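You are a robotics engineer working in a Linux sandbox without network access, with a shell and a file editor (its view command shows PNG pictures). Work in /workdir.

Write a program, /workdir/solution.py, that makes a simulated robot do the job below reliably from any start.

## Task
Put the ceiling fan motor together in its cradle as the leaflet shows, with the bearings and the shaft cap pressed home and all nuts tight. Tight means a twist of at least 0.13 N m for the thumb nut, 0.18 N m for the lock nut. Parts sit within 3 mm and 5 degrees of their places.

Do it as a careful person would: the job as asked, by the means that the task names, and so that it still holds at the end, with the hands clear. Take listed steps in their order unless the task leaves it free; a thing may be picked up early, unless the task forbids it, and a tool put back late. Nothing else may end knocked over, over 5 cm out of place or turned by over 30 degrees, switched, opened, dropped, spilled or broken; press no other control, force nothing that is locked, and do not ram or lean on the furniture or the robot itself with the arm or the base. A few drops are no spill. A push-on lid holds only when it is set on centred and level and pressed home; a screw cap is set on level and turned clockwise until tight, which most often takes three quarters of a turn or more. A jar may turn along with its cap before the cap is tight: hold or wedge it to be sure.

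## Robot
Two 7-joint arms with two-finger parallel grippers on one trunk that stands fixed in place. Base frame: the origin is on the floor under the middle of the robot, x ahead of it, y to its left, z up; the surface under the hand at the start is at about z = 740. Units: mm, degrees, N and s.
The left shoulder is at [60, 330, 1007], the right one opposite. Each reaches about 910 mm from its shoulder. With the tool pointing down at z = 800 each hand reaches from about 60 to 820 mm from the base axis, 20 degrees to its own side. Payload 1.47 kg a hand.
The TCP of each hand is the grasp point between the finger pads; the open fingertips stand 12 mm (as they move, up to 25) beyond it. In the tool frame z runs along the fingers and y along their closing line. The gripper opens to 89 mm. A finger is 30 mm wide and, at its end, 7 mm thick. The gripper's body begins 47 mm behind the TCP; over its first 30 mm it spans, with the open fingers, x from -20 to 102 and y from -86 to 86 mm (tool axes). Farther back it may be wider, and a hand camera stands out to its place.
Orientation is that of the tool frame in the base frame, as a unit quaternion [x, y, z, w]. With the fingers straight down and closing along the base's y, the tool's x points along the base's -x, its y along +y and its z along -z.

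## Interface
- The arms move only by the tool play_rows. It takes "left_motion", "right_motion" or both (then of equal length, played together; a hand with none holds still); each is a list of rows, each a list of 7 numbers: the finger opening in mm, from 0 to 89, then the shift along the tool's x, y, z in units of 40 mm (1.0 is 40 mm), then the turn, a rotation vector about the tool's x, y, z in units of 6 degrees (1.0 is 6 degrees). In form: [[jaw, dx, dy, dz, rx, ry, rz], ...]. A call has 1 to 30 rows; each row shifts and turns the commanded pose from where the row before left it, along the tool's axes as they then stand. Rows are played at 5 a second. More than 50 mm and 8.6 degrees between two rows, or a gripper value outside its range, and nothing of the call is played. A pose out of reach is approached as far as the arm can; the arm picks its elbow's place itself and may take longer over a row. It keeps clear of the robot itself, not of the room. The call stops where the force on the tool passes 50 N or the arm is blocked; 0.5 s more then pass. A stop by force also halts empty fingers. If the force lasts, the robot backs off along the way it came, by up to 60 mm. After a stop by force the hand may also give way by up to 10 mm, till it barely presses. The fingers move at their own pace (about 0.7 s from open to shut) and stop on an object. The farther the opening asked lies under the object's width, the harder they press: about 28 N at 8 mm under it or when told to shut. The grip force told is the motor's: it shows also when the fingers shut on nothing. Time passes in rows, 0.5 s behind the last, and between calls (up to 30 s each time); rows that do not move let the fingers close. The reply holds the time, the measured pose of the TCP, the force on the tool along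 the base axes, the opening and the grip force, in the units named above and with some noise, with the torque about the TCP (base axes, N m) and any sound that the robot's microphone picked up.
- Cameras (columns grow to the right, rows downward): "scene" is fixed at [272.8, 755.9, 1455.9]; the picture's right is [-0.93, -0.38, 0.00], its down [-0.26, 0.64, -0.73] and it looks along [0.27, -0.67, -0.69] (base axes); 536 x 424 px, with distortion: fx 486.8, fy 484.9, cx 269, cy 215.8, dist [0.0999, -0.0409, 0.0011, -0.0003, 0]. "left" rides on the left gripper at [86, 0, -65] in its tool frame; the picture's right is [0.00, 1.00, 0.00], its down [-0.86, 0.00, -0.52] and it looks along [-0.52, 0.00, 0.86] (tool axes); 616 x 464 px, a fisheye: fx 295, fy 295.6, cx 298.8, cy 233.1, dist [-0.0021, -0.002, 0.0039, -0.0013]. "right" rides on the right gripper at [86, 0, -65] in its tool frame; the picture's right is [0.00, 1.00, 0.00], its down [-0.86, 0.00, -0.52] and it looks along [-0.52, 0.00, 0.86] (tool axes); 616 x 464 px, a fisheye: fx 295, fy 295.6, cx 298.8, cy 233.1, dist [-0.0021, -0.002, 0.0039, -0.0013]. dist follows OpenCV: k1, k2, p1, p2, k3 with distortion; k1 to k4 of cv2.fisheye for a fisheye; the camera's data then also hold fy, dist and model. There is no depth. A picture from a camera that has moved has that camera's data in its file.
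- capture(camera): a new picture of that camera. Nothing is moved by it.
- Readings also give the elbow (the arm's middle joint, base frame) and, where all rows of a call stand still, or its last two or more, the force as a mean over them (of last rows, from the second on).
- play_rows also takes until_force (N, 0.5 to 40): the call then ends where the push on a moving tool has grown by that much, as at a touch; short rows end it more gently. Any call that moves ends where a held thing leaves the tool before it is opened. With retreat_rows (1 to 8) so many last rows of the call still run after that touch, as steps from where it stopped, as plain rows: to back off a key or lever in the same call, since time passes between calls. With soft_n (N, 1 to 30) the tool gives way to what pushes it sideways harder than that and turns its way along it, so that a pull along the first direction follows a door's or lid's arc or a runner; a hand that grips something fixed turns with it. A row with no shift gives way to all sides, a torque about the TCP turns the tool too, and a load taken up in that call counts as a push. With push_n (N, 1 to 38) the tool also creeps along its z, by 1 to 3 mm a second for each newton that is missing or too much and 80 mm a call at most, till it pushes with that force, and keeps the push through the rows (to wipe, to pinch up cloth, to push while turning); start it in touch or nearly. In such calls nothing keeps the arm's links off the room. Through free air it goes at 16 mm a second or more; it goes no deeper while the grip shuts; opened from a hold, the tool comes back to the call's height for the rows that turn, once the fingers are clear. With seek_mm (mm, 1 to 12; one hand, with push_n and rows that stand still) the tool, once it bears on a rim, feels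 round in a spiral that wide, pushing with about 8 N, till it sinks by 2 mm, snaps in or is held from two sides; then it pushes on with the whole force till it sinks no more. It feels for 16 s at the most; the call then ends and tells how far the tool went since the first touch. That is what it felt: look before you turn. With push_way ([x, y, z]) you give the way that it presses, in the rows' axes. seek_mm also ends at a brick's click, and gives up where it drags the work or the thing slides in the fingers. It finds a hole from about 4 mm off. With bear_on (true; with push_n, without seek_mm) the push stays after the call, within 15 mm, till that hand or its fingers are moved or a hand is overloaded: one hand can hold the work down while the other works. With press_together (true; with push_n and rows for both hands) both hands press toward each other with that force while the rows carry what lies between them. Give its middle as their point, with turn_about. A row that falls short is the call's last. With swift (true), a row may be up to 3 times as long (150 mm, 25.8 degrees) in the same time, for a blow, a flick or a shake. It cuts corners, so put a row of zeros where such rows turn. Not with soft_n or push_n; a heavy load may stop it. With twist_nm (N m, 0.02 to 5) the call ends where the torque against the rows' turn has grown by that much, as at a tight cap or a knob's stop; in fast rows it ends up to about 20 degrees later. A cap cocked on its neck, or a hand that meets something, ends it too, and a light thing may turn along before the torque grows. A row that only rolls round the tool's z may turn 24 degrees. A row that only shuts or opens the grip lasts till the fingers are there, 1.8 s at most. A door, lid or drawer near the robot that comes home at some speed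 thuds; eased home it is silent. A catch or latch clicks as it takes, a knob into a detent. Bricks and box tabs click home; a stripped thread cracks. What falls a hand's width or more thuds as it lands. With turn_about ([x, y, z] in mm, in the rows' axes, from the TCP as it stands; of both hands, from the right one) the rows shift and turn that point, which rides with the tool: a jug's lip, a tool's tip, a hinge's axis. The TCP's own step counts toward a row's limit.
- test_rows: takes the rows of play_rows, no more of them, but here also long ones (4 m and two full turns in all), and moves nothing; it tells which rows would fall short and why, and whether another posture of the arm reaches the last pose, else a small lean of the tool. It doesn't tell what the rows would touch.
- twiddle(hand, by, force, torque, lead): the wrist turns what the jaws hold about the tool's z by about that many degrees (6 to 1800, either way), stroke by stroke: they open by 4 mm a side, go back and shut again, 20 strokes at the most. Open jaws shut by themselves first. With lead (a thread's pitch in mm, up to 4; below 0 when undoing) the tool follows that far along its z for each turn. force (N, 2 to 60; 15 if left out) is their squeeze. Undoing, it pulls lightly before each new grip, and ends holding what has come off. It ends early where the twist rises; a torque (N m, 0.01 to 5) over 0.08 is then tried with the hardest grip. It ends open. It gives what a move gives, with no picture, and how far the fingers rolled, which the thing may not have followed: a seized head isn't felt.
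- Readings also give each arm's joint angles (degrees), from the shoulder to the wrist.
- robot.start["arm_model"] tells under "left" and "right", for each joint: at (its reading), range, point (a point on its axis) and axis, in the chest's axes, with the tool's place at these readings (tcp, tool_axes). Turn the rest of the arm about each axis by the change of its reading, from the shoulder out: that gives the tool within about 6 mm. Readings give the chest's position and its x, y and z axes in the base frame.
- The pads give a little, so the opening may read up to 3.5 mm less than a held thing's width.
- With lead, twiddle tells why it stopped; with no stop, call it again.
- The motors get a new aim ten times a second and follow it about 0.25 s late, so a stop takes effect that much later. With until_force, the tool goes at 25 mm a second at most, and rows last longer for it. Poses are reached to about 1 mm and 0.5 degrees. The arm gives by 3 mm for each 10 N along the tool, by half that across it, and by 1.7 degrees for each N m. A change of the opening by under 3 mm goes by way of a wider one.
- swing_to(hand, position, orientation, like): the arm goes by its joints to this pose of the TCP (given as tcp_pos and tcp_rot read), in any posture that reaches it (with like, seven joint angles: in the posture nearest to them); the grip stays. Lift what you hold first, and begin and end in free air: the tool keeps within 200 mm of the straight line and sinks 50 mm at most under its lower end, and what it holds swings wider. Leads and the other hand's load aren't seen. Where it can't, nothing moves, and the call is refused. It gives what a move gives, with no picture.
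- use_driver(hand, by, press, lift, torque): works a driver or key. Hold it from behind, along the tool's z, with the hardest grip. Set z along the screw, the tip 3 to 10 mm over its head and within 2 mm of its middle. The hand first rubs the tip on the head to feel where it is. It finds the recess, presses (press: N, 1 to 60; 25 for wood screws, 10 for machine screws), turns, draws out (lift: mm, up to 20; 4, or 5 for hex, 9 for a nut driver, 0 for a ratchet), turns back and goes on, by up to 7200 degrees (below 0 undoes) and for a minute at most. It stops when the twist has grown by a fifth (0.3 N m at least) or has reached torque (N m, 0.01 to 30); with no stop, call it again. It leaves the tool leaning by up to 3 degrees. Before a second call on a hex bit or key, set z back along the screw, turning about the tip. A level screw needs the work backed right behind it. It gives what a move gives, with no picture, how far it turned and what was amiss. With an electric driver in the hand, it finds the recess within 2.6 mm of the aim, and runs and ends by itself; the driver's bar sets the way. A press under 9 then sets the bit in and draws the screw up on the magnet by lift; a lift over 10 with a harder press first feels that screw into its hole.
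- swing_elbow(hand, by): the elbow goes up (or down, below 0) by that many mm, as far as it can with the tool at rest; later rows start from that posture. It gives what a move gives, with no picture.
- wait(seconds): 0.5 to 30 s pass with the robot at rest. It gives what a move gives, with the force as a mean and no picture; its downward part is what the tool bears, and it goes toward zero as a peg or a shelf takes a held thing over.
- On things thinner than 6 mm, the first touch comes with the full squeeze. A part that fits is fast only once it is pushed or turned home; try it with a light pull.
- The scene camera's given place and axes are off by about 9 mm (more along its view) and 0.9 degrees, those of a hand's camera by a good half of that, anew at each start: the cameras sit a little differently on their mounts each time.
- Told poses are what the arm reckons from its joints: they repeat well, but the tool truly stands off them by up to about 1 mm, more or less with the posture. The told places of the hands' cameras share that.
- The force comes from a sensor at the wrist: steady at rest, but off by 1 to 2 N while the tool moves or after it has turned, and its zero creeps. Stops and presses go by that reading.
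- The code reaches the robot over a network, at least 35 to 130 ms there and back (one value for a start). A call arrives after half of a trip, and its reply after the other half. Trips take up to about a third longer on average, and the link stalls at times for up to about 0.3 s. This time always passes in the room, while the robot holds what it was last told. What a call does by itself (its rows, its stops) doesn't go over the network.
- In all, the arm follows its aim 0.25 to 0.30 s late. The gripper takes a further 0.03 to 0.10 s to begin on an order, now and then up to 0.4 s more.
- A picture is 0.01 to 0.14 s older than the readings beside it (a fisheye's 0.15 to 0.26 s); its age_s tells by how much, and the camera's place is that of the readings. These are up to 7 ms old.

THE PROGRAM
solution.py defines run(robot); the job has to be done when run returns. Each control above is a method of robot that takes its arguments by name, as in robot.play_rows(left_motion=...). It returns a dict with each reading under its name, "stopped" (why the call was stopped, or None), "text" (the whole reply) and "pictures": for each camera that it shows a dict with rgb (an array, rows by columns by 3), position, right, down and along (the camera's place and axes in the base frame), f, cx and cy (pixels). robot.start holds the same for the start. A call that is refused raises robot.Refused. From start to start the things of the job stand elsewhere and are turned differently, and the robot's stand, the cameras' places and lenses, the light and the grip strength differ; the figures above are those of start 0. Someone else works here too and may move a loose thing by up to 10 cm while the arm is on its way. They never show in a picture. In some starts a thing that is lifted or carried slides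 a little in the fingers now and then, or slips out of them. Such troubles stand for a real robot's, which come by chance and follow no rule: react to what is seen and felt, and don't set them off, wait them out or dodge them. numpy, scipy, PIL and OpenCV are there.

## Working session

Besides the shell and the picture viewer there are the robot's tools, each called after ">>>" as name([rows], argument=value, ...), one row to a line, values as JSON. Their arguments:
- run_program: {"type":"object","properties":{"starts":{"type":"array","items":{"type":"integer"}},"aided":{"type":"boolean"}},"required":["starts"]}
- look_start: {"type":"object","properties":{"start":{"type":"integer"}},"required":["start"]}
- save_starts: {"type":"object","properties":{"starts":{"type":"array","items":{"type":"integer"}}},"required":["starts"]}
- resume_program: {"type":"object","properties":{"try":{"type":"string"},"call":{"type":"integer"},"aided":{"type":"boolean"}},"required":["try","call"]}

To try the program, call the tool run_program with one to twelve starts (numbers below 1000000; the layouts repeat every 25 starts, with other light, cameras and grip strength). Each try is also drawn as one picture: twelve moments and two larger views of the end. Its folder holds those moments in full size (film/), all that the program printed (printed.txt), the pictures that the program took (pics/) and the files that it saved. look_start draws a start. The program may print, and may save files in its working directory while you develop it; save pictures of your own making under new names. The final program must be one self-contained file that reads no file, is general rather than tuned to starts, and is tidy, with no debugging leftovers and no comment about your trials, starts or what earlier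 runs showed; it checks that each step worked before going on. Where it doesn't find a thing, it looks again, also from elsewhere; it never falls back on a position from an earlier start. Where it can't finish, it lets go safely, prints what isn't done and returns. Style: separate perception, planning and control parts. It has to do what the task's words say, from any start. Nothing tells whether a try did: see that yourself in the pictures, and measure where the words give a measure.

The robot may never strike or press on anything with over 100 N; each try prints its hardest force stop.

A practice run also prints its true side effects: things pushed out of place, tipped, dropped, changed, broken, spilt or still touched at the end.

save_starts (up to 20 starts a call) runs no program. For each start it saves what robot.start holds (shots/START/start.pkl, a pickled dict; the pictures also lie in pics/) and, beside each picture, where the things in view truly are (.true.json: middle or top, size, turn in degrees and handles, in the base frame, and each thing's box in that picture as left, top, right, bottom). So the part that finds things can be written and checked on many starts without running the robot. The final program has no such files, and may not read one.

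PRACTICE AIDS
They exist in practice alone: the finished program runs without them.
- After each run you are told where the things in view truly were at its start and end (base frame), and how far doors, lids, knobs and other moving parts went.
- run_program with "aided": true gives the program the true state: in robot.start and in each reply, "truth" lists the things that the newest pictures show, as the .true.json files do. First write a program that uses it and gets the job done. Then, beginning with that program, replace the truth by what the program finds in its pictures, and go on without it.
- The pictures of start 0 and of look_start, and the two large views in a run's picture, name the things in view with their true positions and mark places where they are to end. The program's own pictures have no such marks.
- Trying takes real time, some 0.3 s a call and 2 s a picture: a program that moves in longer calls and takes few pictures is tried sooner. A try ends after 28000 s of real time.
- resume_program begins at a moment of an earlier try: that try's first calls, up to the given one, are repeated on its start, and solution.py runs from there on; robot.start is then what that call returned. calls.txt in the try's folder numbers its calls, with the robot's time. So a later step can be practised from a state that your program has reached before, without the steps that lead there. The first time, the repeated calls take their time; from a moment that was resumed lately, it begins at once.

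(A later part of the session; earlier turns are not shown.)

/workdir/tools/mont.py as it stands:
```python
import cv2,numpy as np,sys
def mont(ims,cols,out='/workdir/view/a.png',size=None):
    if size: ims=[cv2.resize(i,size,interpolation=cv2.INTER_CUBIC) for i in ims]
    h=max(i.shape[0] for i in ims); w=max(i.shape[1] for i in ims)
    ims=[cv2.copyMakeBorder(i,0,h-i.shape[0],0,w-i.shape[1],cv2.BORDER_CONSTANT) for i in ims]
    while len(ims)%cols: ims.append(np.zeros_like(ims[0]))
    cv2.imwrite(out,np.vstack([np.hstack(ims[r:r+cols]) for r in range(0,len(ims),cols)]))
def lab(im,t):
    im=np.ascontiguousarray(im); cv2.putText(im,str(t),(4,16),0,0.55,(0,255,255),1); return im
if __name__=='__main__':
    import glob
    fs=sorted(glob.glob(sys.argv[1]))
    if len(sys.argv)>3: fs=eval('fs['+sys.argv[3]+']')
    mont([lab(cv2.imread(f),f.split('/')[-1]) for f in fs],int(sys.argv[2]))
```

```bash
cd /workdir; for r in 015 016 017 018 019 020 021; do echo "=== $r"; sed -n '/^def run/,$p' runs/${r}_start0/solution.py | cut -c1-220; done; cut -c1-330 runs/021_start0/printed.txt | grep -v "^left to\|^right to" | tail -30
```

```text
=== 015
def run(robot):
    L=Arm(robot,'left'); R=Arm(robot,'right'); L.jaw=0
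    C=np.array([582.3,70.]); S=np.array([545,135])
    L.grip(27); L.move(L.p,down(280))
    tw(robot,L,S,'thumb nut',by=90,torque=0.18,lead=0.8)
    L.grip(35); L.up(130); L.move([420,330,1000],down(180))
    R.move([500,-150,950],down(-60),jaw=45)
    t=find(robot,R,'capacitor carrier'); c=t['centre']
    R.move([c[0],c[1],830],down(t['yaw'])); R.pic()
    R.fine([c[0],c[1],746+tip(23)]); R.grip(0); R.pic()
    R.up(40); R.pic(); R.up(160); R.move([C[0],C[1],915+6+tip(23)],down(-90)); R.fine(R.p); R.pic(); robot.capture(camera='scene')
    R.touch([0,0,-25],3); R.pic(); find(robot,R,'capacitor carrier')
    R.touch([0,0,-35],4); R.pic(); find(robot,R,'capacitor carrier')
    R.touch([0,0,-35],4); R.pic(); find(robot,R,'capacitor carrier')
=== 016
def run(robot):
    L=Arm(robot,'left'); R=Arm(robot,'right'); R.jaw=0
    print(robot.start['text'])
    C=np.array([582.3,70.])
    test(robot,R,([582,70,946],down(-90)))
    test(robot,R,([582,70,946],down(-150)))
    test(robot,R,([582,70,946],down(0)))
    test(robot,R,([582,-70,946],down(-90)),([800,-70,946],down(-90)))
    L.move([300,420,1000],down(180))
    test(robot,R,([582,70,946],down(-90)))
    r=R.move([C[0],C[1],915+6+tip(23)],down(-90)); print(r['text'])
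=== 017
def run(robot):
    L=Arm(robot,'left'); R=Arm(robot,'right'); L.jaw=27
    C=np.array([582.3,70.]); S=np.array([545,135])
    for tq in (0.22,0.3,0.4,0.55,0.8):
        tw(robot,L,S,'thumb nut',by=90,torque=tq,lead=0.8)
        if 'crack' in L.last['text']: break
    L.grip(35); L.up(130); L.move([350,400,1000],down(180))
    swing(robot,R,[500,-200,1000],down(-150))
    R.move([500,-150,950],down(-87),jaw=45)
    t=find(robot,R,'capacitor carrier'); c=t['centre']
    R.move([c[0],c[1],830],down(t['yaw'])); R.pic()
    R.fine([c[0],c[1],746+tip(23)]); R.grip(0); R.pic()
    R.up(40); R.up(160); R.move([C[0],C[1],915+6+tip(23)],down(-90)); R.fine(R.p); R.pic(); print(R.last['right_joint angles']); find(robot,R,'capacitor carrier')
    R.touch([0,0,-25],3); find(robot,R,'capacitor carrier')
    R.touch([0,0,-35],4); find(robot,R,'capacitor carrier')
    R.touch([0,0,-35],4); find(robot,R,'capacitor carrier')
=== 018
def run(robot):
    L=Arm(robot,'left'); R=Arm(robot,'right'); R.jaw=0
    C=np.array([582.0,70.])
    L.move([350,400,1000],down(60)); L.move(L.p,down(180))
    R.up(1.5); R.grip(32); find(robot,R,'capacitor carrier'); R.up(110)
    R.move([440,-250,960],down(-170),jaw=45)
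    t=find(robot,R,'lock nut'); c=t['centre']
    R.move([c[0],c[1],830]); R.pic()
    R.fine([c[0],c[1],743+tip(23)]); R.grip(0); R.pic()
    R.up(40); R.up(140); R.move([C[0],C[1],915+3+tip(23)],down(-140)); R.fine(R.p); find(robot,R,'lock nut')
    R.touch([0,0,-40],3); find(robot,R,'lock nut')
    R.touch([0,0,-40],3); find(robot,R,'lock nut')
    R.push(5,seek_mm=2); R.relax(); find(robot,R,'lock nut')
    for i in range(3):
        tw(robot,R,C,'lock nut',by=360,torque=0.22,lead=1.0)
        truth(robot,'capacitor carrier','wound fan stator','top cover')
        if 'rose' in R.last['text']: break
=== 019
def run(robot):
    print(time.ctime())
    L=Arm(robot,'left'); R=Arm(robot,'right'); R.jaw=35
    C=np.array([582.0,70.])
    for i in range(5):
        tw(robot,R,C,'lock nut',by=720 if i==0 else 180,torque=0.22,lead=1.5); print(time.ctime())
        for t in R.pic()['truth']:
            if t['name'] in ('capacitor carrier','wound fan stator','top cover'): print('    ',t['name'],t['yaw'],t['foot_top_z'])
        if 'rose' in R.last['text']: break
=== 020
def run(robot):
    L=Arm(robot,'left'); R=Arm(robot,'right'); R.jaw=35
    C=np.array([581.5,69.5]); N=('capacitor carrier','wound fan stator','top cover','lock nut')
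    R.move([C[0]-0.5,C[1]+0.5,866],down(-190)); R.fine(R.p); R.grip(0)
    for i in range(3):
        R.move(R.p,down(-210-20*i),turn=5); R.say('spin')
    yaws(R,*N); R.grip(35); R.move(R.p,down(-230))
    p,Q=holder(C,112,60,-1); L.grip(0)
    swing(robot,L,p+[-40,100,100],Q); L.move(p+[0,0,20]); L.pic(); robot.capture(camera='scene'); R.pic()
    L.touch([0,0,-30],3); L.push(14,bear_on=True); robot.capture(camera='scene'); L.pic(); yaws(R,*N)
    for i in range(4):
        tw(robot,R,C,'lock nut',by=40,torque=0.23,lead=1.5); yaws(R,*N); L.take(R.last); L.say('holder')
        if 'rose' in R.last['text']: break
        R.move(R.p,down(-230))
    L.up(30); L.move(L.p+[-40,100,80]); swing(robot,L,[350,400,1000],down(180))
    R.move(R.p,down(-250)); R.grip(0); yaws(R,*N); R.move(R.p,down(-190)); R.say('back'); yaws(R,*N)
    R.grip(35); R.up(100); R.move(R.p+[0,-50,0],down(-180)); yaws(R,*N)
=== 021
def run(robot):
    L=Arm(robot,'left'); R=Arm(robot,'right'); R.jaw=35
    C=np.array([582,69.3]); u=np.array([np.cos(np.radians(75)),np.sin(np.radians(75))])
    R.move([700,-200,930],down(-240))
    pick(robot,R,'round capacitor',25,27,lambda t:-240); R.move(R.p+[-60,0,60])
    put(robot,R,'round capacitor',C-29.5*u,912,845,25,27,-105)
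    R.move([680,-220,940],down(-180))
    t=pick(robot,R,'terminal block',12,30,lambda t:t['yaw']-270)
    put(robot,R,'terminal block',C+28.5*u,912,845,12,30,-105)
    R.move([589,-200,940],down(-180))
    pick(robot,R,'canopy',55,36,lambda t:-180)
    put(robot,R,'canopy',C,910,862,55,36,-150)
    R.move([690,-60,940],down(-200))
    pick(robot,R,'shaft cap',3,20,lambda t:-230)
    put(robot,R,'shaft cap',C,915,910,3,20,-150,f=10)
    R.grip(0); R.touch([0,0,-40],3); R.push(20); find(robot,R,'shaft cap'); R.push(33); find(robot,R,'shaft cap'); R.up(50); R.move(R.p+[-20,-60,0]); R.pic(); robot.capture(camera='scene')
grip 46 | p [580.9  72.7 903.9] F [ 0.1 -0.1 -0.1] M [0.01, 0.03, 0.01] open 46.3 0.0 | right joints allow a turn about the tool's z of: [180.0, -200.0]
FOUND canopy [581.0, 70.0, 860.0] -70.0 0 [826.0, 895.0]
FOUND canopy [581.0, 70.0, 860.0] -70.0 0 [826.0, 895.0]
FOUND shaft cap [718.0, -49.0, 747.0] -34.0 0 [740.0, 754.0]
   SHORT | p [702.5 -53.5 936.8] F [ 0.  -0.1  0. ] M [0.02, 0.0, 0.0] open 39.6 0.2 | right hand out of reach, approached as far as the arm can: row 3 (row 3: the arm is stretched; short by 7.0 mm and 6.0 degrees) / right joints allow a turn about the tool's z of: [120.0, -240.0]
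FOUND shaft cap [718.0, -49.0, 747.0] -34.0 0 [740.0, 754.0]
   SHORT | p [719.  -48.6 772.5] F [0.5 0.3 1. ] M [-0.03, 0.07, 0.0] open 39.6 0.0 | right joints allow a turn about the tool's z of: [120.0, -240.0]
   fine [-1.5   0.5  -0.68]
grip 0 | p [717.8 -48.1 767.7] F [0.2 0.2 0.5] M [0.01, 0.0, 0.01] open 19.9 28.3 | right joints allow a turn about the tool's z of: [120.0, -240.0]
   SHORT | p [715.6 -49.7 888.2] F [0.9 0.  0.2] M [-0.01, 0.14, 0.01] open 19.9 27.5 | right hand out of reach, approached as far as the arm can: row 3 (row 3: the arm is stretched; short by 21.0 mm and 0.0 degrees) / right joints allow a turn about the tool's z of: [120.0, -240.0]
   SHORT | p [589.   65.9 898. ] F [ 7.5 -4.1  9.6] M [0.05, 0.15, 0.0] open 19.9 28.3 | right joints allow a turn about the tool's z of: [180.0, -200.0]
   SHORT | p [578.5  69.4 931.8] F [ 2.5 -4.5  3.1] M [-0.09, -0.04, -0.01] open 19.9 27.6 | right joints allow a turn about the tool's z of: [180.0, -200.0]
   fine [ 0.  -0.1  0.1]
touch | p [583.7  65.9 935.8] F [ 3.5 -5.2  4.4] M [-0.09, -0.04, 0.01] open 19.9 27.8 | right joints allow a turn about the tool's z of: [180.0, -200.0] / stopped in row 4 (right hand): the force on the tool changed by as much as was asked; the commanded pose now lies on the row's line, as far along as the tool got
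FOUND shaft cap [585.0, 65.0, 915.0] 31.0 1 [908.0, 922.0]
push 10 {'seek_mm': 3} | p [586.4  61.6 934.2] F [ 3.5 -6.8  8.8] M [-0.02, -0.03, 0.03] open 19.9 27.3 | right joints allow a turn about the tool's z of: [180.0, -200.0] / the right tool went since the first touch: [2.9, -4.2, -1.5]
FOUND shaft cap [587.0, 61.0, 913.0] 31.0 2 [906.0, 921.0]
relaxed 5 | p [584.7  63.  937.3] F [ 3.4 -4.3  2.3] M [-0.03, -0.05, -0.04] open 19.9 28.0 | right joints allow a turn about the tool's z of: [180.0, -200.0]
grip 30 | p [584.6  63.2 937.6] F [ 1.  -1.3  1.4] M [0.01, 0.0, 0.01] open 30.5 0.0 | right joints allow a turn about the tool's z of: [180.0, -200.0]
FOUND shaft cap [640.0, -5.0, 749.0] -67.0 90 [736.0, 762.0]
   SHORT | p [581.4  66.3 956.2] F [-0.1 -0.3 -0.6] M [0.04, -0.01, -0.01] open 30.0 0.1 | right joints allow a turn about the tool's z of: [180.0, -200.0]
FOUND shaft cap [640.0, -5.0, 749.0] -67.0 90 [736.0, 762.0]
grip 0 | p [582.1  66.6 957. ] F [0.1 0.  0.2] M [0.01, 0.01, 0.01] open 0.0 21.2 | right joints allow a turn about the tool's z of: [180.0, -200.0]
touch | p [582.7  66.  931.9] F [0.3 0.  0.3] M [-0.03, -0.01, 0.0] open 0.0 21.6 | right joints allow a turn about the tool's z of: [180.0, -200.0] / stopped in row 20 (right hand): the force on the tool changed by as much as was asked; the commanded pose now lies on the row's line, as far along as the tool got
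push 20 {} | p [588.6  62.2 925.2] F [ 2.2 -8.  18.1] M [-0.06, 0.09, 0.04] open 0.0 21.0 | right joints allow a turn about the tool's z of: [180.0, -200.0]
FOUND shaft cap [640.0, -5.0, 749.0] -67.0 90 [736.0, 762.0]
push 33 {} | p [591.2  59.6 888.2] F [  0.8 -13.5  24.6] M [0.48, 0.19, 0.14] open 0.0 20.3 | right joints allow a turn about the tool's z of: [180.0, -200.0]
FOUND shaft cap [640.0, -5.0, 749.0] -67.0 90 [736.0, 762.0]
   SHORT | p [585.7  62.5 917.8] F [ 2.8 -5.3  0.6] M [-0.08, -0.03, -0.01] open 0.0 21.0 | right joints allow a turn about the tool's z of: [180.0, -200.0]
   SHORT | p [562.7   6.9 918.5] F [ 0.2 -0.1  0.3] M [0.01, 0.02, 0.0] open 0.0 21.4 | right joints allow a turn about the tool's z of: [180.0, -200.0]
```

```bash
cd /workdir; for r in 007 010 011; do echo "=== $r"; grep -v "^left to\|^right to\|^   fine" runs/${r}_start0/printed.txt | sed 's/ *\(left\|right\) joints allow a turn[^]]*\]//g; s/; the commanded pose now lies.*//' | cut -c1-250 | head -48; done;  sed -n '/^def run/,$p' runs/007_start0/solution.py | cut -c1-220
```

```text
=== 007
grip 0 | p [415.1  85.  770.8] F [ 0.  -0.2 -0.1] M [0.01, -0.01, 0.0] open 31.9 28.3 | 
touch | p [581.   69.7 784.1] F [-0.1  0.5  0.9] M [0.04, 0.05, 0.0] open 31.9 27.3 | stopped in row 8 (left hand): the force on the tool changed by as much as was asked
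push 10 {} | p [581.3  69.5 783.6] F [-2.7  0.6  9.5] M [0.34, 0.29, 0.0] open 31.9 27.7 | heard: snap
push 20 {} | p [581.5  69.6 783.3] F [-6.3  3.5 17.9] M [0.27, 0.34, 0.04] open 31.9 28.3 | heard: pop
push 30 {} | p [581.5  69.6 783.3] F [-12.9   6.6  30. ] M [0.38, 0.47, 0.05] open 31.9 28.2 | heard: snap
relaxed 4 | p [580.8  69.7 783.4] F [ 2.  -0.4  1.7] M [0.07, 0.05, -0.04] open 31.9 28.3 | 
grip 45 | p [580.6  70.  782.2] F [ 0.3  0.2 -0.1] M [-0.04, 0.05, 0.0] open 44.9 0.1 | heard: pop
grip 10 | p [580.8  70.6 796.8] F [ 0.2  0.3 -0.2] M [-0.05, 0.03, -0.01] open 9.6 0.0 | 
TRUE red bearing [582.0, 69.0, 757.0] -179.0 0 [752.0, 762.0]
touch | p [581.1  70.8 786.9] F [0.  0.3 0.7] M [0.0, 0.02, 0.0] open 9.6 0.5 | heard: snap / stopped in row 9 (left hand): the force on the tool changed by as much as was asked
push 10 {} | p [581.7  70.  786.8] F [-3.2  2.  10.2] M [0.18, 0.18, -0.01] open 10.3 2.1 | 
push 20 {} | p [582.   69.8 786.7] F [-7.5  4.  20.2] M [0.16, 0.34, 0.0] open 10.3 1.7 | 
push 30 {} | p [582.2  69.5 786.7] F [-12.7   6.5  30.2] M [0.3, 0.52, -0.01] open 11.3 4.2 | 
push 38 {} | p [582.4  69.2 786.7] F [-16.6   8.4  38.4] M [0.43, 0.7, -0.01] open 11.5 5.4 | 
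relaxed 1 | p [582.9  68.9 786.8] F [-0.5  0.6  1.5] M [-0.02, 0.11, -0.01] open 9.6 0.1 | stopped in row 1 (left hand): the held thing left the tool; the commanded pose is now the measured one
TRUE red bearing [583.0, 70.0, 757.0] -179.0 0 [752.0, 762.0]
grip 70 | p [711.6 402.3 760. ] F [-0.3  0.5 -2.8] M [0.0, 0.01, 0.02] open 69.6 0.1 | 
grip 76 | p [711.8 402.1 760.7] F [ 0.4  0.  -1.5] M [-0.03, 0.05, 0.01] open 76.1 0.0 | 
lifted | p [712.2 402.4 775.8] F [ 0.1  0.2 -0.2] M [-0.03, 0.02, 0.0] open 76.3 0.0 | 
TRUE rotor ring [712.0, 401.0, 748.0] -103.0 0 [740.0, 756.0]
lifted | p [712.2 402.4 775.9] F [0. 0. 0.] M [0.01, 0.0, 0.01] open 76.3 0.1 | 
TRUE rotor ring [712.0, 401.0, 748.0] -103.0 0 [740.0, 756.0]
touch | p [712.  402.3 770.4] F [-0.5  0.5  0.8] M [-0.05, 0.01, 0.01] open 76.1 0.1 | stopped in row 8 (left hand): the force on the tool changed by as much as was asked
grip 60 | p [712.  402.3 770.5] F [-0.1  0.3  0.1] M [-0.05, 0.0, 0.0] open 59.5 0.0 | 
grip 0 | p [685.3 447.1 773.5] F [-0.2 -0.3  0.7] M [0.03, -0.01, 0.05] open 14.9 27.5 | 
lifted | p [685.1 447.1 788.3] F [-0.1  0.3 -4.3] M [0.14, 0.09, 0.0] open 14.9 27.7 | 
TRUE rotor ring [712.0, 401.0, 761.0] -104.0 2 [750.0, 772.0]
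lifted | p [685.2 447.1 788.4] F [-0.1  0.  -4. ] M [0.18, 0.09, 0.0] open 14.9 27.0 | 
TRUE rotor ring [712.0, 401.0, 761.0] -104.0 2 [750.0, 772.0]
touch | p [685.8 447.5 773.8] F [ 0.2  0.2 -1.8] M [-0.02, -0.04, 0.01] open 14.9 27.6 | stopped in row 14 (left hand): the force on the tool changed by as much as was asked
grip 30 | p [685.6 447.2 773.9] F [0.5 0.2 0.2] M [-0.03, 0.07, 0.0] open 29.5 0.0 | 
=== 010
FOUND wound fan stator [725.0, 140.0, 825.0] -90.0 0 [750.0, 900.0]
grip 0 | p [721.9 140.9 887.3] F [0.3 0.7 0.6] M [0.05, 0.02, 0.02] open 7.9 27.7 | 
wait | p [721.8 141.3 936.6] F [-0.2 -0.3 -6.9] M [0.03, -0.01, 0.01] open 7.9 27.4 | 
FOUND wound fan stator [581.0, 69.0, 863.0] -91.0 0 [788.0, 939.0]
touch | p [581.5  72.4 890.8] F [ 0.3 -0.6 -4.1] M [0.02, -0.03, 0.0] open 7.9 28.1 | stopped in row 27 (left hand): the force on the tool changed by as much as was asked
push 10 {'seek_mm': 4} | p [580.9  72.5 890.4] F [ 0.7 -1.1  0.5] M [0.01, -0.02, 0.01] open 7.9 27.5 | 
wait | p [581.   72.6 890.4] F [ 0.3 -1.3  0.6] M [0.03, 0.0, 0.02] open 7.9 27.7 | 
relaxed 0 | p [581.   72.6 890.4] F [ 0.3 -1.3  0.6] M [0.03, 0.0, 0.02] open 7.9 27.7 | 
grip 30 | p [580.6  72.9 890.6] F [ 0.3 -0.1  0. ] M [0.02, 0.03, 0.0] open 29.5 0.0 | 
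TRUE wound fan stator [583.0, 70.0, 829.0] -89.0 0 [754.0, 904.0]
TRUE red bearing [583.0, 70.0, 757.0] -179.0 0 [752.0, 762.0]
FOUND blue bearing [703.0, -126.0, 745.0] 5.0 0 [740.0, 751.0]
FOUND blue bearing [703.0, -126.0, 745.0] 5.0 0 [740.0, 751.0]
grip 0 | p [ 697.  -128.6  769.8] F [0.6 0.3 0.1] M [0.04, 0.1, -0.01] open 33.6 27.8 | 
FOUND blue bearing [582.0, 69.0, 919.0] 5.0 0 [914.0, 925.0]
touch | p [577.1  67.9 883.9] F [-0.2  0.  -0.5] M [-0.01, -0.03, 0.0] open 33.6 28.3 | 
touch | p [576.6  68.  823.7] F [-0.2  0.  -1.6] M [0.04, 0.0, 0.02] open 33.6 27.9 | heard: snap / stopped in row 28 (right hand): the force on the tool changed by as much as was asked
push 8 {} | p [577.1  68.1 823.7] F [-3.4 -2.   7.1] M [-0.06, 0.12, 0.02] open 33.6 28.2 | 
relaxed 3 | p [577.1  68.1 823.7] F [-0.8 -0.5  2. ] M [0.02, -0.02, 0.01] open 33.6 27.6 | 
grip 45 | p [577.3  68.1 822.7] F [ 0.  -0.3  0. ] M [0.03, -0.01, 0.02] open 45.1 0.1 | 
TRUE wound fan stator [583.0, 70.0, 829.0] -89.0 0 [754.0, 904.0]
TRUE blue bearing [583.0, 70.0, 799.0] 5.0 0 [794.0, 805.0]
FOUND top cover [420.0, 312.0, 760.0] 12.0 0 [740.0, 780.0]
grip 0 | p [416.4 304.9 795.8] F [ 0.9 -0.8 -0.1] M [0.17, 0.05, 0.01] open 43.9 28.0 | 
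wait | p [417.1 304.7 825.9] F [-0.1 -0.4 -2.3] M [0.07, 0.0, 0.04] open 43.9 28.0 | 
FOUND top cover [420.0, 311.0, 790.0] 12.0 0 [770.0, 810.0]
18.0
FOUND top cover [577.0, 77.0, 932.0] 28.0 0 [912.0, 952.0]
touch | p [577.3  70.5 907. ] F [ 0.4  0.3 -2.3] M [-0.02, 0.06, -0.03] open 43.9 27.4 | 
touch | p [578.4  70.5 848.9] F [-0.3 -0.3 -1.8] M [0.04, 0.02, 0.05] open 43.9 27.3 | stopped in row 25 (left hand): the force on the tool changed by as much as was asked
FOUND top cover [578.0, 77.0, 814.0] 28.0 0 [793.0, 834.0]
push 8 {} | p [578.4  70.1 848.5] F [-1.2  1.   5.8] M [0.19, 0.05, 0.17] open 43.9 27.9 | 
FOUND top cover [579.0, 77.0, 813.0] 29.0 1 [792.0, 834.0]
=== 011
swivel | p [577.5  70.9 845.7] F [-0.3  1.6 -1.2] M [0.08, 0.02, 0.12] open 43.9 27.6 | 
FOUND top cover [578.0, 78.0, 810.0] 29.0 2 [787.0, 833.0]
push 8 {} | p [578.2  70.7 833.6] F [-0.8  2.7  5.4] M [0.07, 0.09, 0.11] open 43.9 27.9 | 
FOUND top cover [578.0, 77.0, 798.0] 30.0 0 [778.0, 818.0]
push 14 {} | p [578.1  70.6 833.5] F [-3.5  5.1 12.3] M [0.06, 0.12, 0.06] open 43.9 28.2 | 
relaxed 2 | p [578.2  70.5 833.6] F [1.9 1.9 2.3] M [-0.1, 0.01, 0.0] open 43.9 28.1 | 
grip 52 | p [578.   70.6 833.6] F [ 0.1 -0.2  0.6] M [0.02, 0.07, 0.01] open 51.6 0.2 | 
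TRUE top cover [578.0, 77.0, 798.0] 30.0 0 [778.0, 818.0]
TRUE bottom cover [592.0, 70.0, 771.0] -90.0 0 [748.0, 794.0]
FOUND thumb nut [477.0, 139.0, 752.0] 152.0 0 [740.0, 765.0]
FOUND thumb nut [477.0, 139.0, 752.0] 152.0 0 [740.0, 765.0]
grip 0 | p [477.3 138.7 778.9] F [-0.2 -0.5  0. ] M [0.06, -0.03, 0.0] open 19.2 27.4 | 
FOUND thumb nut [545.0, 133.0, 812.0] -118.0 0 [800.0, 825.0]
touch | p [545.5 134.9 826.2] F [ 0.7 -0.2  0.4] M [0.09, 0.06, 0.02] open 19.2 28.2 | stopped in row 10 (left hand): the force on the tool changed by as much as was asked
FOUND thumb nut [545.0, 133.0, 800.0] -117.0 0 [788.0, 813.0]
push 8 {'seek_mm': 3} | p [544.8 136.2 825.9] F [ 1.6 -0.7  0.5] M [0.1, 0.03, -0.01] open 19.2 28.0 | stopped in row 8 (left hand): it sank and bears again, or is held from two sides; the commanded pose is now the measured one
FOUND thumb nut [545.0, 135.0, 800.0] -117.0 0 [788.0, 813.0]
def run(robot):
    L=Arm(robot,'left'); Rr=Arm(robot,'right')
    L.move([450,100,1000],down(0),30)
    Rr.move([450,-130,1030],down(90-180,0)*Rot.identity())
    Rr.move([450,-150,1030],down(0,0))
    Rr.move([450,-90,1100],Rot.from_euler('x',75,degrees=True)*down(-90))
    Rr.pic()
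    L.move([450,100,1000],down(90),30); Rr.pic()
    L.move([450,100,1000],down(90),89); Rr.pic()
    Rr.move([400,-400,1050],down())
    C=np.array([581,70.])
    L.move([416,85,830],down(30),50); c=find(robot,L,'red bearing')['centre']
    L.move([*c[:2],800]); c=find(robot,L,'red bearing')['centre']
    L.fine([*c[:2],746+tip(32)]); L.grip(0); L.up(60); L.pic()
    L.move([*C,830]); L.fine([*C,766+tip(32)]); L.pic()
    L.touch([0,0,-15],4); L.push(10); L.push(20); L.push(30); L.relax()
    L.grip(45); L.up(15); L.grip(10); truth(robot,'red bearing')
    L.touch([0,0,-25],4); L.push(10); L.push(20); L.push(30);L.push(38); L.relax(); L.up(60); truth(robot,'red bearing')
    L.move([600,300,860],down(30),60)
    L.move([711,403,800],down(30),60); c=find(robot,L,'rotor ring')['centre']; L.fine([*c[:2],741.5+tip(64)],n=0); 
    L.grip(70); L.grip(76)
    L.up(15); L.take(robot.wait(seconds=0.5)); L.say('lifted'); L.pic(); truth(robot,'rotor ring')
    L.take(robot.wait(seconds=5)); L.say('lifted');  truth(robot,'rotor ring')
    L.touch([0,0,-20],4); L.grip(60); L.up(60)
    c=np.array(find(robot,L,'rotor ring')['centre']); y=L.R.apply([0,1,0])
    p=c+y*53.5; L.move([*p[:2],800],jaw=30); L.fine([*p[:2],749+tip(13)]); L.grip(0); L.up(15)
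    L.take(robot.wait(seconds=0.5)); L.say('lifted'); L.pic(); truth(robot,'rotor ring')
    L.take(robot.wait(seconds=5)); L.say('lifted');  truth(robot,'rotor ring')
    L.touch([0,0,-20],4); L.grip(30); L.up(60)
```

```bash
cd /workdir; for r in 014 017 018 020; do echo "=== $r"; grep -v "^left to\|^right to\|^   fine" runs/${r}_start0/printed.txt | sed 's/ *\(left\|right\) joints allow a turn[^]]*\]//g; s/; the commanded pose now lies.*//' | cut -c1-300 | tail -22; done; cat runs/020_start0/calls.txt | tail -5 | cut -c1-300
```

```text
=== 014
stroke 6 yaw 159.6 t 339.8 | p [545.6 135.7 825.7] F [ 1.6 -1.   0.4] M [-0.04, -0.09, -0.01] open 19.7 27.4 | 
stroke 7 yaw 159.6 t 345.5 | p [545.5 135.7 825.4] F [ 1.4 -1.8  0.3] M [-0.01, -0.13, 0.01] open 19.7 27.7 | 
stroke 8 yaw 159.7 t 350.8 | p [545.6 135.7 825.6] F [ 2.3 -1.7 -0.2] M [0.06, -0.17, 0.0] open 19.7 27.5 | 
stroke 9 yaw 159.5 t 356.4 | p [544.6 136.  825.4] F [ 2.2 -2.4  0.3] M [0.0, -0.18, 0.01] open 19.2 27.8 | 
stroke 10 yaw 159.9 t 362.5 | p [545.5 135.7 825.2] F [ 2.2 -1.7  0.6] M [0.02, -0.09, 0.01] open 19.9 27.8 | 
stroke 11 yaw 159.6 t 368.1 | p [545.7 135.7 825.4] F [ 4.5 -1.8  0.2] M [0.07, -0.15, 0.0] open 19.2 28.0 | 
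stroke 12 yaw 159.6 t 374.2 | p [545.4 135.8 825.1] F [ 2.2 -2.4 -0.2] M [0.07, -0.15, 0.01] open 19.9 27.4 | 
stroke 13 yaw -120.0 t 378.9 | p [545.3 136.4 825.9] F [-0.1 -0.7  0.2] M [0.05, 0.0, -0.08] open 19.2 28.3 | stopped in row 7 (left hand): the torque grew by the amount asked; the commanded pose is now the measured one
wait | p [545.3 136.4 825.9] F [-0.4 -0.4  0.3] M [0.04, -0.01, 0.0] open 19.2 27.6 | 
FOUND thumb nut [545.0, 135.0, 795.0] -119.0 0 [783.0, 808.0]
more -129.2 | p [545.4 136.3 825.9] F [-0.2 -0.6  0.3] M [0.05, -0.04, 0.04] open 19.2 28.3 | 
FOUND thumb nut [545.0, 135.0, 795.0] -128.0 0 [783.0, 808.0]
more -138.1 | p [545.5 136.3 825.9] F [ 0.  -0.6  0.3] M [0.04, -0.04, 0.07] open 19.2 27.6 | 
FOUND thumb nut [545.0, 135.0, 795.0] -137.0 0 [783.0, 808.0]
more -147.0 | p [545.6 136.3 825.9] F [-0.2 -0.4 -0.1] M [0.04, -0.07, 0.1] open 19.2 28.0 | 
FOUND thumb nut [545.0, 135.0, 795.0] -144.0 0 [783.0, 808.0]
more -156.1 | p [545.6 136.1 825.8] F [ 2.4 -0.5  0.2] M [0.08, -0.05, 0.13] open 19.7 28.0 | 
FOUND thumb nut [545.0, 135.0, 795.0] -150.0 0 [783.0, 808.0]
more -164.9 | p [545.2 136.  825.8] F [ 0.  -0.6  0.4] M [0.03, -0.03, 0.08] open 19.9 28.0 | 
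FOUND thumb nut [545.0, 135.0, 795.0] -151.0 0 [783.0, 808.0]
more -173.8 | p [545.2 135.9 825.8] F [ 0.3 -0.2  0.2] M [0.02, -0.01, 0.05] open 19.9 27.4 | 
FOUND thumb nut [545.0, 135.0, 795.0] -151.0 0 [783.0, 808.0]
=== 017
tw {'by': 90, 'torque': 0.4, 'lead': 0.8} | p [547.7 136.  825.5] F [ 0.3 -0.4  0.3] M [0.03, 0.04, 0.0] open 30.5 0.0 | fingers rolled: 90.0 / strokes: 2
435.6 96.80909346788532
FOUND thumb nut [549.0, 136.0, 795.0] -157.0 0 [783.0, 808.0]
tw {'by': 90, 'torque': 0.55, 'lead': 0.8} | p [547.  136.5 825.6] F [ 0.4 -0.4  0. ] M [0.07, 0.04, 0.0] open 30.0 0.0 | fingers rolled: 90.0 / strokes: 2
444.6 6.537712441010009
FOUND thumb nut [550.0, 137.0, 795.0] -160.0 0 [783.0, 808.0]
tw {'by': 90, 'torque': 0.8, 'lead': 0.8} | p [550.2 137.4 825.3] F [ 1.1  0.1 -0.3] M [0.01, 0.15, 0.01] open 30.5 0.1 | fingers rolled: 90.0 / strokes: 2
457.0 -23.18161656167926
FOUND thumb nut [551.0, 137.0, 795.0] -162.0 0 [783.0, 808.0]
grip 35 | p [550.2 137.4 825.3] F [ 0.9  0.1 -0.2] M [0.01, 0.13, 0.01] open 34.3 0.0 |
   SHORT | p [497.  207.8 967. ] F [ 1.5 -0.1 -0.3] M [0.05, 0.2, 0.01] open 34.3 0.0 | left hand out of reach, approached as far as the arm can: row 6 (row 6: joint 7 at its end (1 is at the shoulder); short by 11.0 mm and 5.0 degrees) /
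swung [ 16.  -3.   0. 115.   0.  68. -14.] [16.0, -3.3, 0.4, 115.2, 0.2, 67.9, -13.5] 465.4
FOUND capacitor carrier [548.0, -84.0, 748.0] -87.0 0 [740.0, 756.0]
grip 0 | p [548.  -84.1 771.3] F [-0.5  0.2  0. ] M [-0.04, -0.06, 0.02] open 20.9 28.2 |
[32.1, 41.2, 9.2, 62.1, -6.4, 77.4, -49.9]
FOUND capacitor carrier [583.0, 70.0, 923.0] -90.0 0 [914.0, 931.0]
touch | p [581.9  69.8 920.5] F [ 0.1  0.3 -0.7] M [-0.04, 0.01, 0.0] open 20.9 27.6 |
FOUND capacitor carrier [582.0, 70.0, 897.0] -90.0 0 [889.0, 906.0]
touch | p [581.7  70.1 884.8] F [ 0.1 -0.2 -0.4] M [0.03, 0.01, 0.0] open 20.9 28.1 |
FOUND capacitor carrier [582.0, 70.0, 862.0] -90.0 0 [853.0, 870.0]
touch | p [581.5  69.9 857.4] F [-0.3 -0.1  0.4] M [-0.03, 0.0, -0.01] open 20.9 27.5 | / stopped in row 22 (right hand): the force on the tool changed by as much as was asked
FOUND capacitor carrier [582.0, 70.0, 834.0] -90.0 0 [826.0, 842.0]
=== 018
FOUND lock nut [582.0, 70.0, 855.0] -99.0 0 [848.0, 862.0]
push 5 {'seek_mm': 2} | p [580.9  69.1 876. ] F [0.6 0.4 4.9] M [0.01, 0.03, -0.02] open 22.8 27.7 | / the right tool went since the first touch: [-0.7, -1.2, -0.5]
relaxed 1 | p [580.6  68.9 876. ] F [0.6 0.3 2.9] M [0.05, 0.02, -0.01] open 22.8 28.2 |
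FOUND lock nut [581.0, 69.0, 855.0] -104.0 1 [848.0, 862.0]
tw {'by': 360, 'torque': 0.22, 'lead': 1.0} | p [581.4  69.3 874. ] F [-0.1 -0.1  0. ] M [0.02, -0.02, 0.01] open 35.3 0.0 | fingers rolled: 360.0 / strokes: 4
585.3 -140.3761812623286
FOUND lock nut [582.0, 70.0, 853.0] -104.0 0 [846.0, 860.0]
TRUE wound fan stator [582.0, 70.0, 829.0] -101.0 0 [754.0, 904.0]
TRUE top cover [578.0, 78.0, 798.0] 23.0 0 [778.0, 818.0]
TRUE capacitor carrier [582.0, 70.0, 831.0] -96.0 0 [823.0, 839.0]
tw {'by': 360, 'torque': 0.22, 'lead': 1.0} | p [580.9  70.9 872.4] F [ 0.1 -0.3  0.1] M [0.04, 0.02, 0.0] open 35.3 0.0 | fingers rolled: 360.0 / strokes: 4
612.7 -140.48629681903304
FOUND lock nut [582.0, 69.0, 852.0] -104.0 0 [845.0, 859.0]
TRUE wound fan stator [582.0, 69.0, 829.0] -106.0 0 [754.0, 904.0]
TRUE top cover [578.0, 78.0, 798.0] 23.0 0 [778.0, 818.0]
TRUE capacitor carrier [582.0, 70.0, 831.0] -100.0 0 [823.0, 839.0]
tw {'by': 360, 'torque': 0.22, 'lead': 1.0} | p [580.6  71.1 870.9] F [ 0.2 -0.4  0.1] M [0.05, 0.02, 0.01] open 35.3 0.2 | fingers rolled: 360.0 / strokes: 4
641.4 -140.5962261712453
FOUND lock nut [581.0, 69.0, 850.0] -104.0 0 [843.0, 857.0]
TRUE wound fan stator [581.0, 69.0, 829.0] -110.0 0 [754.0, 904.0]
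TRUE top cover [578.0, 78.0, 798.0] 23.0 0 [778.0, 818.0]
TRUE capacitor carrier [582.0, 70.0, 831.0] -105.0 0 [823.0, 839.0]
=== 020
spin | p [581.2  70.  865.9] F [ 0.1 -0.1 -0.4] M [0.01, 0.01, 0.0] open 24.0 28.0 |
spin | p [581.3  70.2 865.9] F [0.2 0.  0. ] M [0.02, 0.03, 0.01] open 24.0 28.2 |
     [('wound fan stator', [582.0, 70.0, 829.0], -157.0, 0, [754.0, 904.0]), ('top cover', [578.0, 78.0, 798.0], 23.0, 0, [778.0, 818.0]), ('capacitor carrier', [582.0, 69.0, 831.0], -153.0, 0, [823.0, 839.0]), ('lock nut', [582.0, 70.0, 846.0], -164.0, 0, [839.0, 853.0])]
grip 35 | p [581.3  70.2 865.9] F [ 0.2 -0.1  0. ] M [0.01, 0.04, 0.0] open 34.8 0.1 |
grip 0 | p [ 350.1  399.7 1000.6] F [ 0.  -0.6 -0.1] M [0.04, 0.02, 0.0] open 0.0 22.6 |
swung [ -9.  -2.   0. 138.  76.  60. -39.] [-17.9, -1.8, 8.9, 137.8, 76.3, 60.9, -38.7] 776.4
touch | p [557.9 128.5 842.4] F [ 0.1 -0.7  0.9] M [0.09, 0.02, 0.01] open 0.0 22.9 | / stopped in row 16 (left hand): the force on the tool changed by as much as was asked
push 14 {'bear_on': True} | p [559.  129.2 840.3] F [-3.9  2.8 14.8] M [-0.17, 0.03, -0.17] open 0.0 22.9 |
     [('wound fan stator', [582.0, 70.0, 829.0], -158.0, 1, [753.0, 905.0]), ('top cover', [578.0, 78.0, 798.0], 23.0, 0, [778.0, 818.0]), ('capacitor carrier', [582.0, 70.0, 831.0], -154.0, 1, [821.0, 840.0]), ('lock nut', [582.0, 71.0, 846.0], -165.0, 1, [839.0, 853.0])]
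tw {'by': 40, 'torque': 0.23, 'lead': 1.5} | p [580.7  71.2 866.7] F [ 0.3 -0.2 -0.3] M [0.03, 0.04, -0.01] open 35.5 0.1 | fingers rolled: 27.0 / strokes: 2 / stopped: the twist at the wrist rose to the torque asked for
798.7 111.7616297682718
FOUND lock nut [581.0, 70.0, 846.0] 156.0 1 [838.0, 853.0]
     [('wound fan stator', [581.0, 70.0, 829.0], -162.0, 1, [753.0, 905.0]), ('top cover', [578.0, 78.0, 798.0], 23.0, 0, [778.0, 818.0]), ('capacitor carrier', [582.0, 70.0, 831.0], -158.0, 1, [822.0, 840.0]), ('lock nut', [581.0, 70.0, 846.0], 156.0, 1, [838.0, 853.0])]
holder | p [561.5 129.5 840.2] F [ 0.4  1.4 13.2] M [-0.14, -0.03, 0.06] open 0.0 23.4 | fingers rolled: 27.0 / strokes: 2 / stopped: the twist at the wrist rose to the torque asked for
   SHORT | p [558.8 128.2 862.4] F [ 0.5 -0.7  0.3] M [0.08, 0.04, -0.03] open 0.0 22.9 |
swung [-14. -36.   0. 143.  -0.  72. -14.] [-12.9, -35.4, -0.5, 142.8, -0.3, 72.6, -13.4] 804.2
grip 0 | p [581.   71.2 866.5] F [ 0.  -0.4 -0.1] M [0.04, 0.03, -0.01] open 23.5 28.2 |
     [('wound fan stator', [582.0, 69.0, 829.0], -161.0, 0, [754.0, 904.0]), ('top cover', [578.0, 78.0, 798.0], 23.0, 0, [778.0, 818.0]), ('capacitor carrier', [582.0, 69.0, 831.0], -157.0, 0, [823.0, 839.0]), ('lock nut', [582.0, 69.0, 846.0], 156.0, 0, [839.0, 853.0])]
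back | p [581.   70.7 866.5] F [ 0.2 -0.9  0. ] M [0.03, 0.04, -0.02] open 23.3 28.0 |
     [('wound fan stator', [582.0, 70.0, 829.0], -109.0, 1, [753.0, 904.0]), ('top cover', [578.0, 78.0, 798.0], 23.0, 0, [778.0, 818.0]), ('capacitor carrier', [583.0, 70.0, 831.0], -105.0, 1, [822.0, 840.0]), ('lock nut', [582.0, 70.0, 846.0], -152.0, 1, [839.0, 853.0])]
grip 35 | p [581.   70.7 866.5] F [ 0.4 -0.1 -0.2] M [0.02, 0.06, 0.0] open 35.3 0.0 |
     [('wound fan stator', [582.0, 69.0, 829.0], -109.0, 0, [754.0, 904.0]), ('top cover', [578.0, 78.0, 798.0], 23.0, 0, [778.0, 818.0]), ('capacitor carrier', [582.0, 69.0, 831.0], -105.0, 0, [823.0, 839.0]), ('lock nut', [582.0, 69.0, 846.0], -152.0, 0, [839.0, 853.0])]
410 808.7 s capture
411 809.9 s play_rows
412 811.1 s play_rows
413 812.3 s play_rows
414 812.4 s capture
```

```bash
cd /workdir; ls view; python3 - <<'E'
import cv2,glob
import numpy as np
fs=sorted(glob.glob('runs/021_start0/pics/*_right.png'))
print(len(fs)); 
import sys; sys.path.insert(0,'tools')
from mont import *
mont([lab(cv2.imread(f),f[-13:]) for f in fs[-16:-4:2]],3,size=(520,392))
E
sed -n '/^def pick/,/^def run/p' runs/021_start0/solution.py | cut -c1-240; grep -v "^left to\|^right to\|^   fine" runs/021_start0/printed.txt | sed 's/ *\(left\|right\) joints allow a turn[^]]*\]//g; s/; the commanded pose now lies.*//' | cut -c1-230 | head -36
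```

```text
a.png
b.png
cal.pkl
mount0.pkl
40
def pick(robot,R,name,zt,w,yaw):
    t=find(robot,R,name); c=t['centre']; Q=down(yaw(t))
    R.move([c[0],c[1],R.p[2]],Q,jaw=w+20); R.move([c[0],c[1],860]); R.pic(); t=find(robot,R,name); c=t['centre']
    R.fine(np.array([c[0],c[1],740+zt])-Q.apply([0,0,tip(w)])); R.grip(0); R.pic(); R.up(50); return t
def put(robot,R,name,xy,z0,z1,zt,w,yaw,f=6):
    R.move([R.p[0],R.p[1],z0+zt+tip(w)]); R.move([xy[0],xy[1],R.p[2]],down(yaw)); R.move([xy[0],xy[1],z1+zt+tip(w)]); R.fine(R.p); R.pic()
    R.touch([0,0,-40],3); find(robot,R,name)
    R.push(f,seek_mm=3); find(robot,R,name); R.relax(); R.grip(w+10); find(robot,R,name); R.move([R.p[0],R.p[1],960]); find(robot,R,name)
def run(robot):
FOUND round capacitor [763.0, -196.0, 762.0] -70.0 0 [740.0, 785.0]
   SHORT | p [ 750.3 -197.7  928.6] F [ 0.2  0.  -0.4] M [-0.01, 0.03, -0.01] open 46.8 0.0 | right hand out of reach, approached as far as the arm can: row 2 (row 2: the arm is stretched; short by 12.0 mm and 0.0 degrees) /
FOUND round capacitor [763.0, -196.0, 762.0] -70.0 0 [740.0, 785.0]
grip 0 | p [ 764.  -196.5  790.3] F [ 0.2 -0.3  0.1] M [0.02, 0.06, -0.01] open 26.4 27.9 |
touch | p [574.6  40.9 886.2] F [0.1 0.2 0.5] M [0.01, 0.01, 0.0] open 26.4 27.3 | / stopped in row 9 (right hand): the force on the tool changed by as much as was asked
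FOUND round capacitor [575.0, 38.0, 858.0] 65.0 0 [836.0, 881.0]
push 6 {'seek_mm': 3} | p [576.3  41.9 876.1] F [0.2 0.4 0.9] M [0.04, 0.0, 0.01] open 26.4 28.2 | / the right tool went since the first touch: [1.1, 0.9, -9.8] / stopped in row 8 (right hand): it sank and bears again, or is held 
FOUND round capacitor [576.0, 40.0, 848.0] 65.0 0 [826.0, 871.0]
relaxed 0 | p [576.3  41.9 876.1] F [0.2 0.4 0.9] M [0.04, 0.0, 0.01] open 26.4 28.2 | / the right tool went since the first touch: [1.1, 0.9, -9.8] / stopped in row 8 (right hand): it sank and bears again, or is held from two sid
grip 37 | p [576.3  41.9 876.1] F [ 0.1 -0.1  0. ] M [0.01, 0.01, 0.0] open 37.2 0.0 |
FOUND round capacitor [576.0, 40.0, 848.0] 65.0 0 [826.0, 871.0]
FOUND round capacitor [576.0, 40.0, 848.0] 65.0 0 [826.0, 871.0]
FOUND terminal block [709.0, -244.0, 752.0] 94.0 0 [740.0, 764.0]
FOUND terminal block [709.0, -244.0, 752.0] 94.0 0 [740.0, 764.0]
grip 0 | p [ 708.7 -244.1  776.4] F [ 0.3 -0.4  0.3] M [0.06, 0.03, 0.01] open 16.1 27.5 |
touch | p [589.7  97.3 870.1] F [-0.2  0.2  0.5] M [-0.01, -0.01, 0.0] open 16.1 27.6 | / stopped in row 11 (right hand): the force on the tool changed by as much as was asked
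FOUND terminal block [590.0, 96.0, 846.0] 165.0 0 [834.0, 858.0]
push 6 {'seek_mm': 3} | p [587.6  98.5 869.8] F [-0.3 -2.4  8.2] M [-0.13, 0.04, 0.0] open 16.1 27.9 | / the right tool went since the first touch: [-2.1, 0.6, -0.1]
FOUND terminal block [588.0, 98.0, 845.0] 164.0 0 [833.0, 858.0]
relaxed 2 | p [586.9  99.  870. ] F [ 0.8 -0.5  2.9] M [-0.04, -0.02, 0.0] open 16.1 27.3 |
grip 40 | p [585.6  99.6 868.3] F [-0.1  0.   0. ] M [0.0, -0.03, -0.01] open 40.1 0.0 |
FOUND terminal block [587.0, 98.0, 846.0] 165.0 0 [834.0, 858.0]
FOUND terminal block [587.0, 98.0, 846.0] 165.0 0 [834.0, 858.0]
FOUND canopy [589.0, -246.0, 774.0] -95.0 0 [740.0, 809.0]
FOUND canopy [589.0, -246.0, 774.0] -95.0 0 [740.0, 809.0]
grip 0 | p [ 589.3 -246.9  819.6] F [-0.1  0.   0. ] M [0.01, -0.04, 0.01] open 35.5 27.8 |
touch | p [581.8  69.4 905.4] F [0.4 0.1 0.1] M [0.05, 0.04, 0.01] open 35.5 27.4 | / stopped in row 27 (right hand): the force on the tool changed by as much as was asked
FOUND canopy [581.0, 68.0, 860.0] -68.0 0 [826.0, 895.0]
push 6 {'seek_mm': 3} | p [581.5  72.  904.9] F [ 0.  -1.3  4.9] M [-0.08, -0.01, 0.03] open 35.3 26.9 | / the right tool went since the first touch: [-0.3, 2.2, -0.6]
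FOUND canopy [581.0, 71.0, 860.0] -71.0 0 [825.0, 895.0]
relaxed 2 | p [581.   72.  904.9] F [ 1.2 -0.8  2.8] M [-0.05, -0.06, 0.01] open 35.3 27.5 |
grip 46 | p [580.9  72.7 903.9] F [ 0.1 -0.1 -0.1] M [0.01, 0.03, 0.01] open 46.3 0.0 |
FOUND canopy [581.0, 70.0, 860.0] -70.0 0 [826.0, 895.0]
FOUND canopy [581.0, 70.0, 860.0] -70.0 0 [826.0, 895.0]
FOUND shaft cap [718.0, -49.0, 747.0] -34.0 0 [740.0, 754.0]
   SHORT | p [702.5 -53.5 936.8] F [ 0.  -0.1  0. ] M [0.02, 0.0, 0.0] open 39.6 0.2 | right hand out of reach, approached as far as the arm can: row 3 (row 3: the arm is stretched; short by 7.0 mm and 6.0 degrees) /
```

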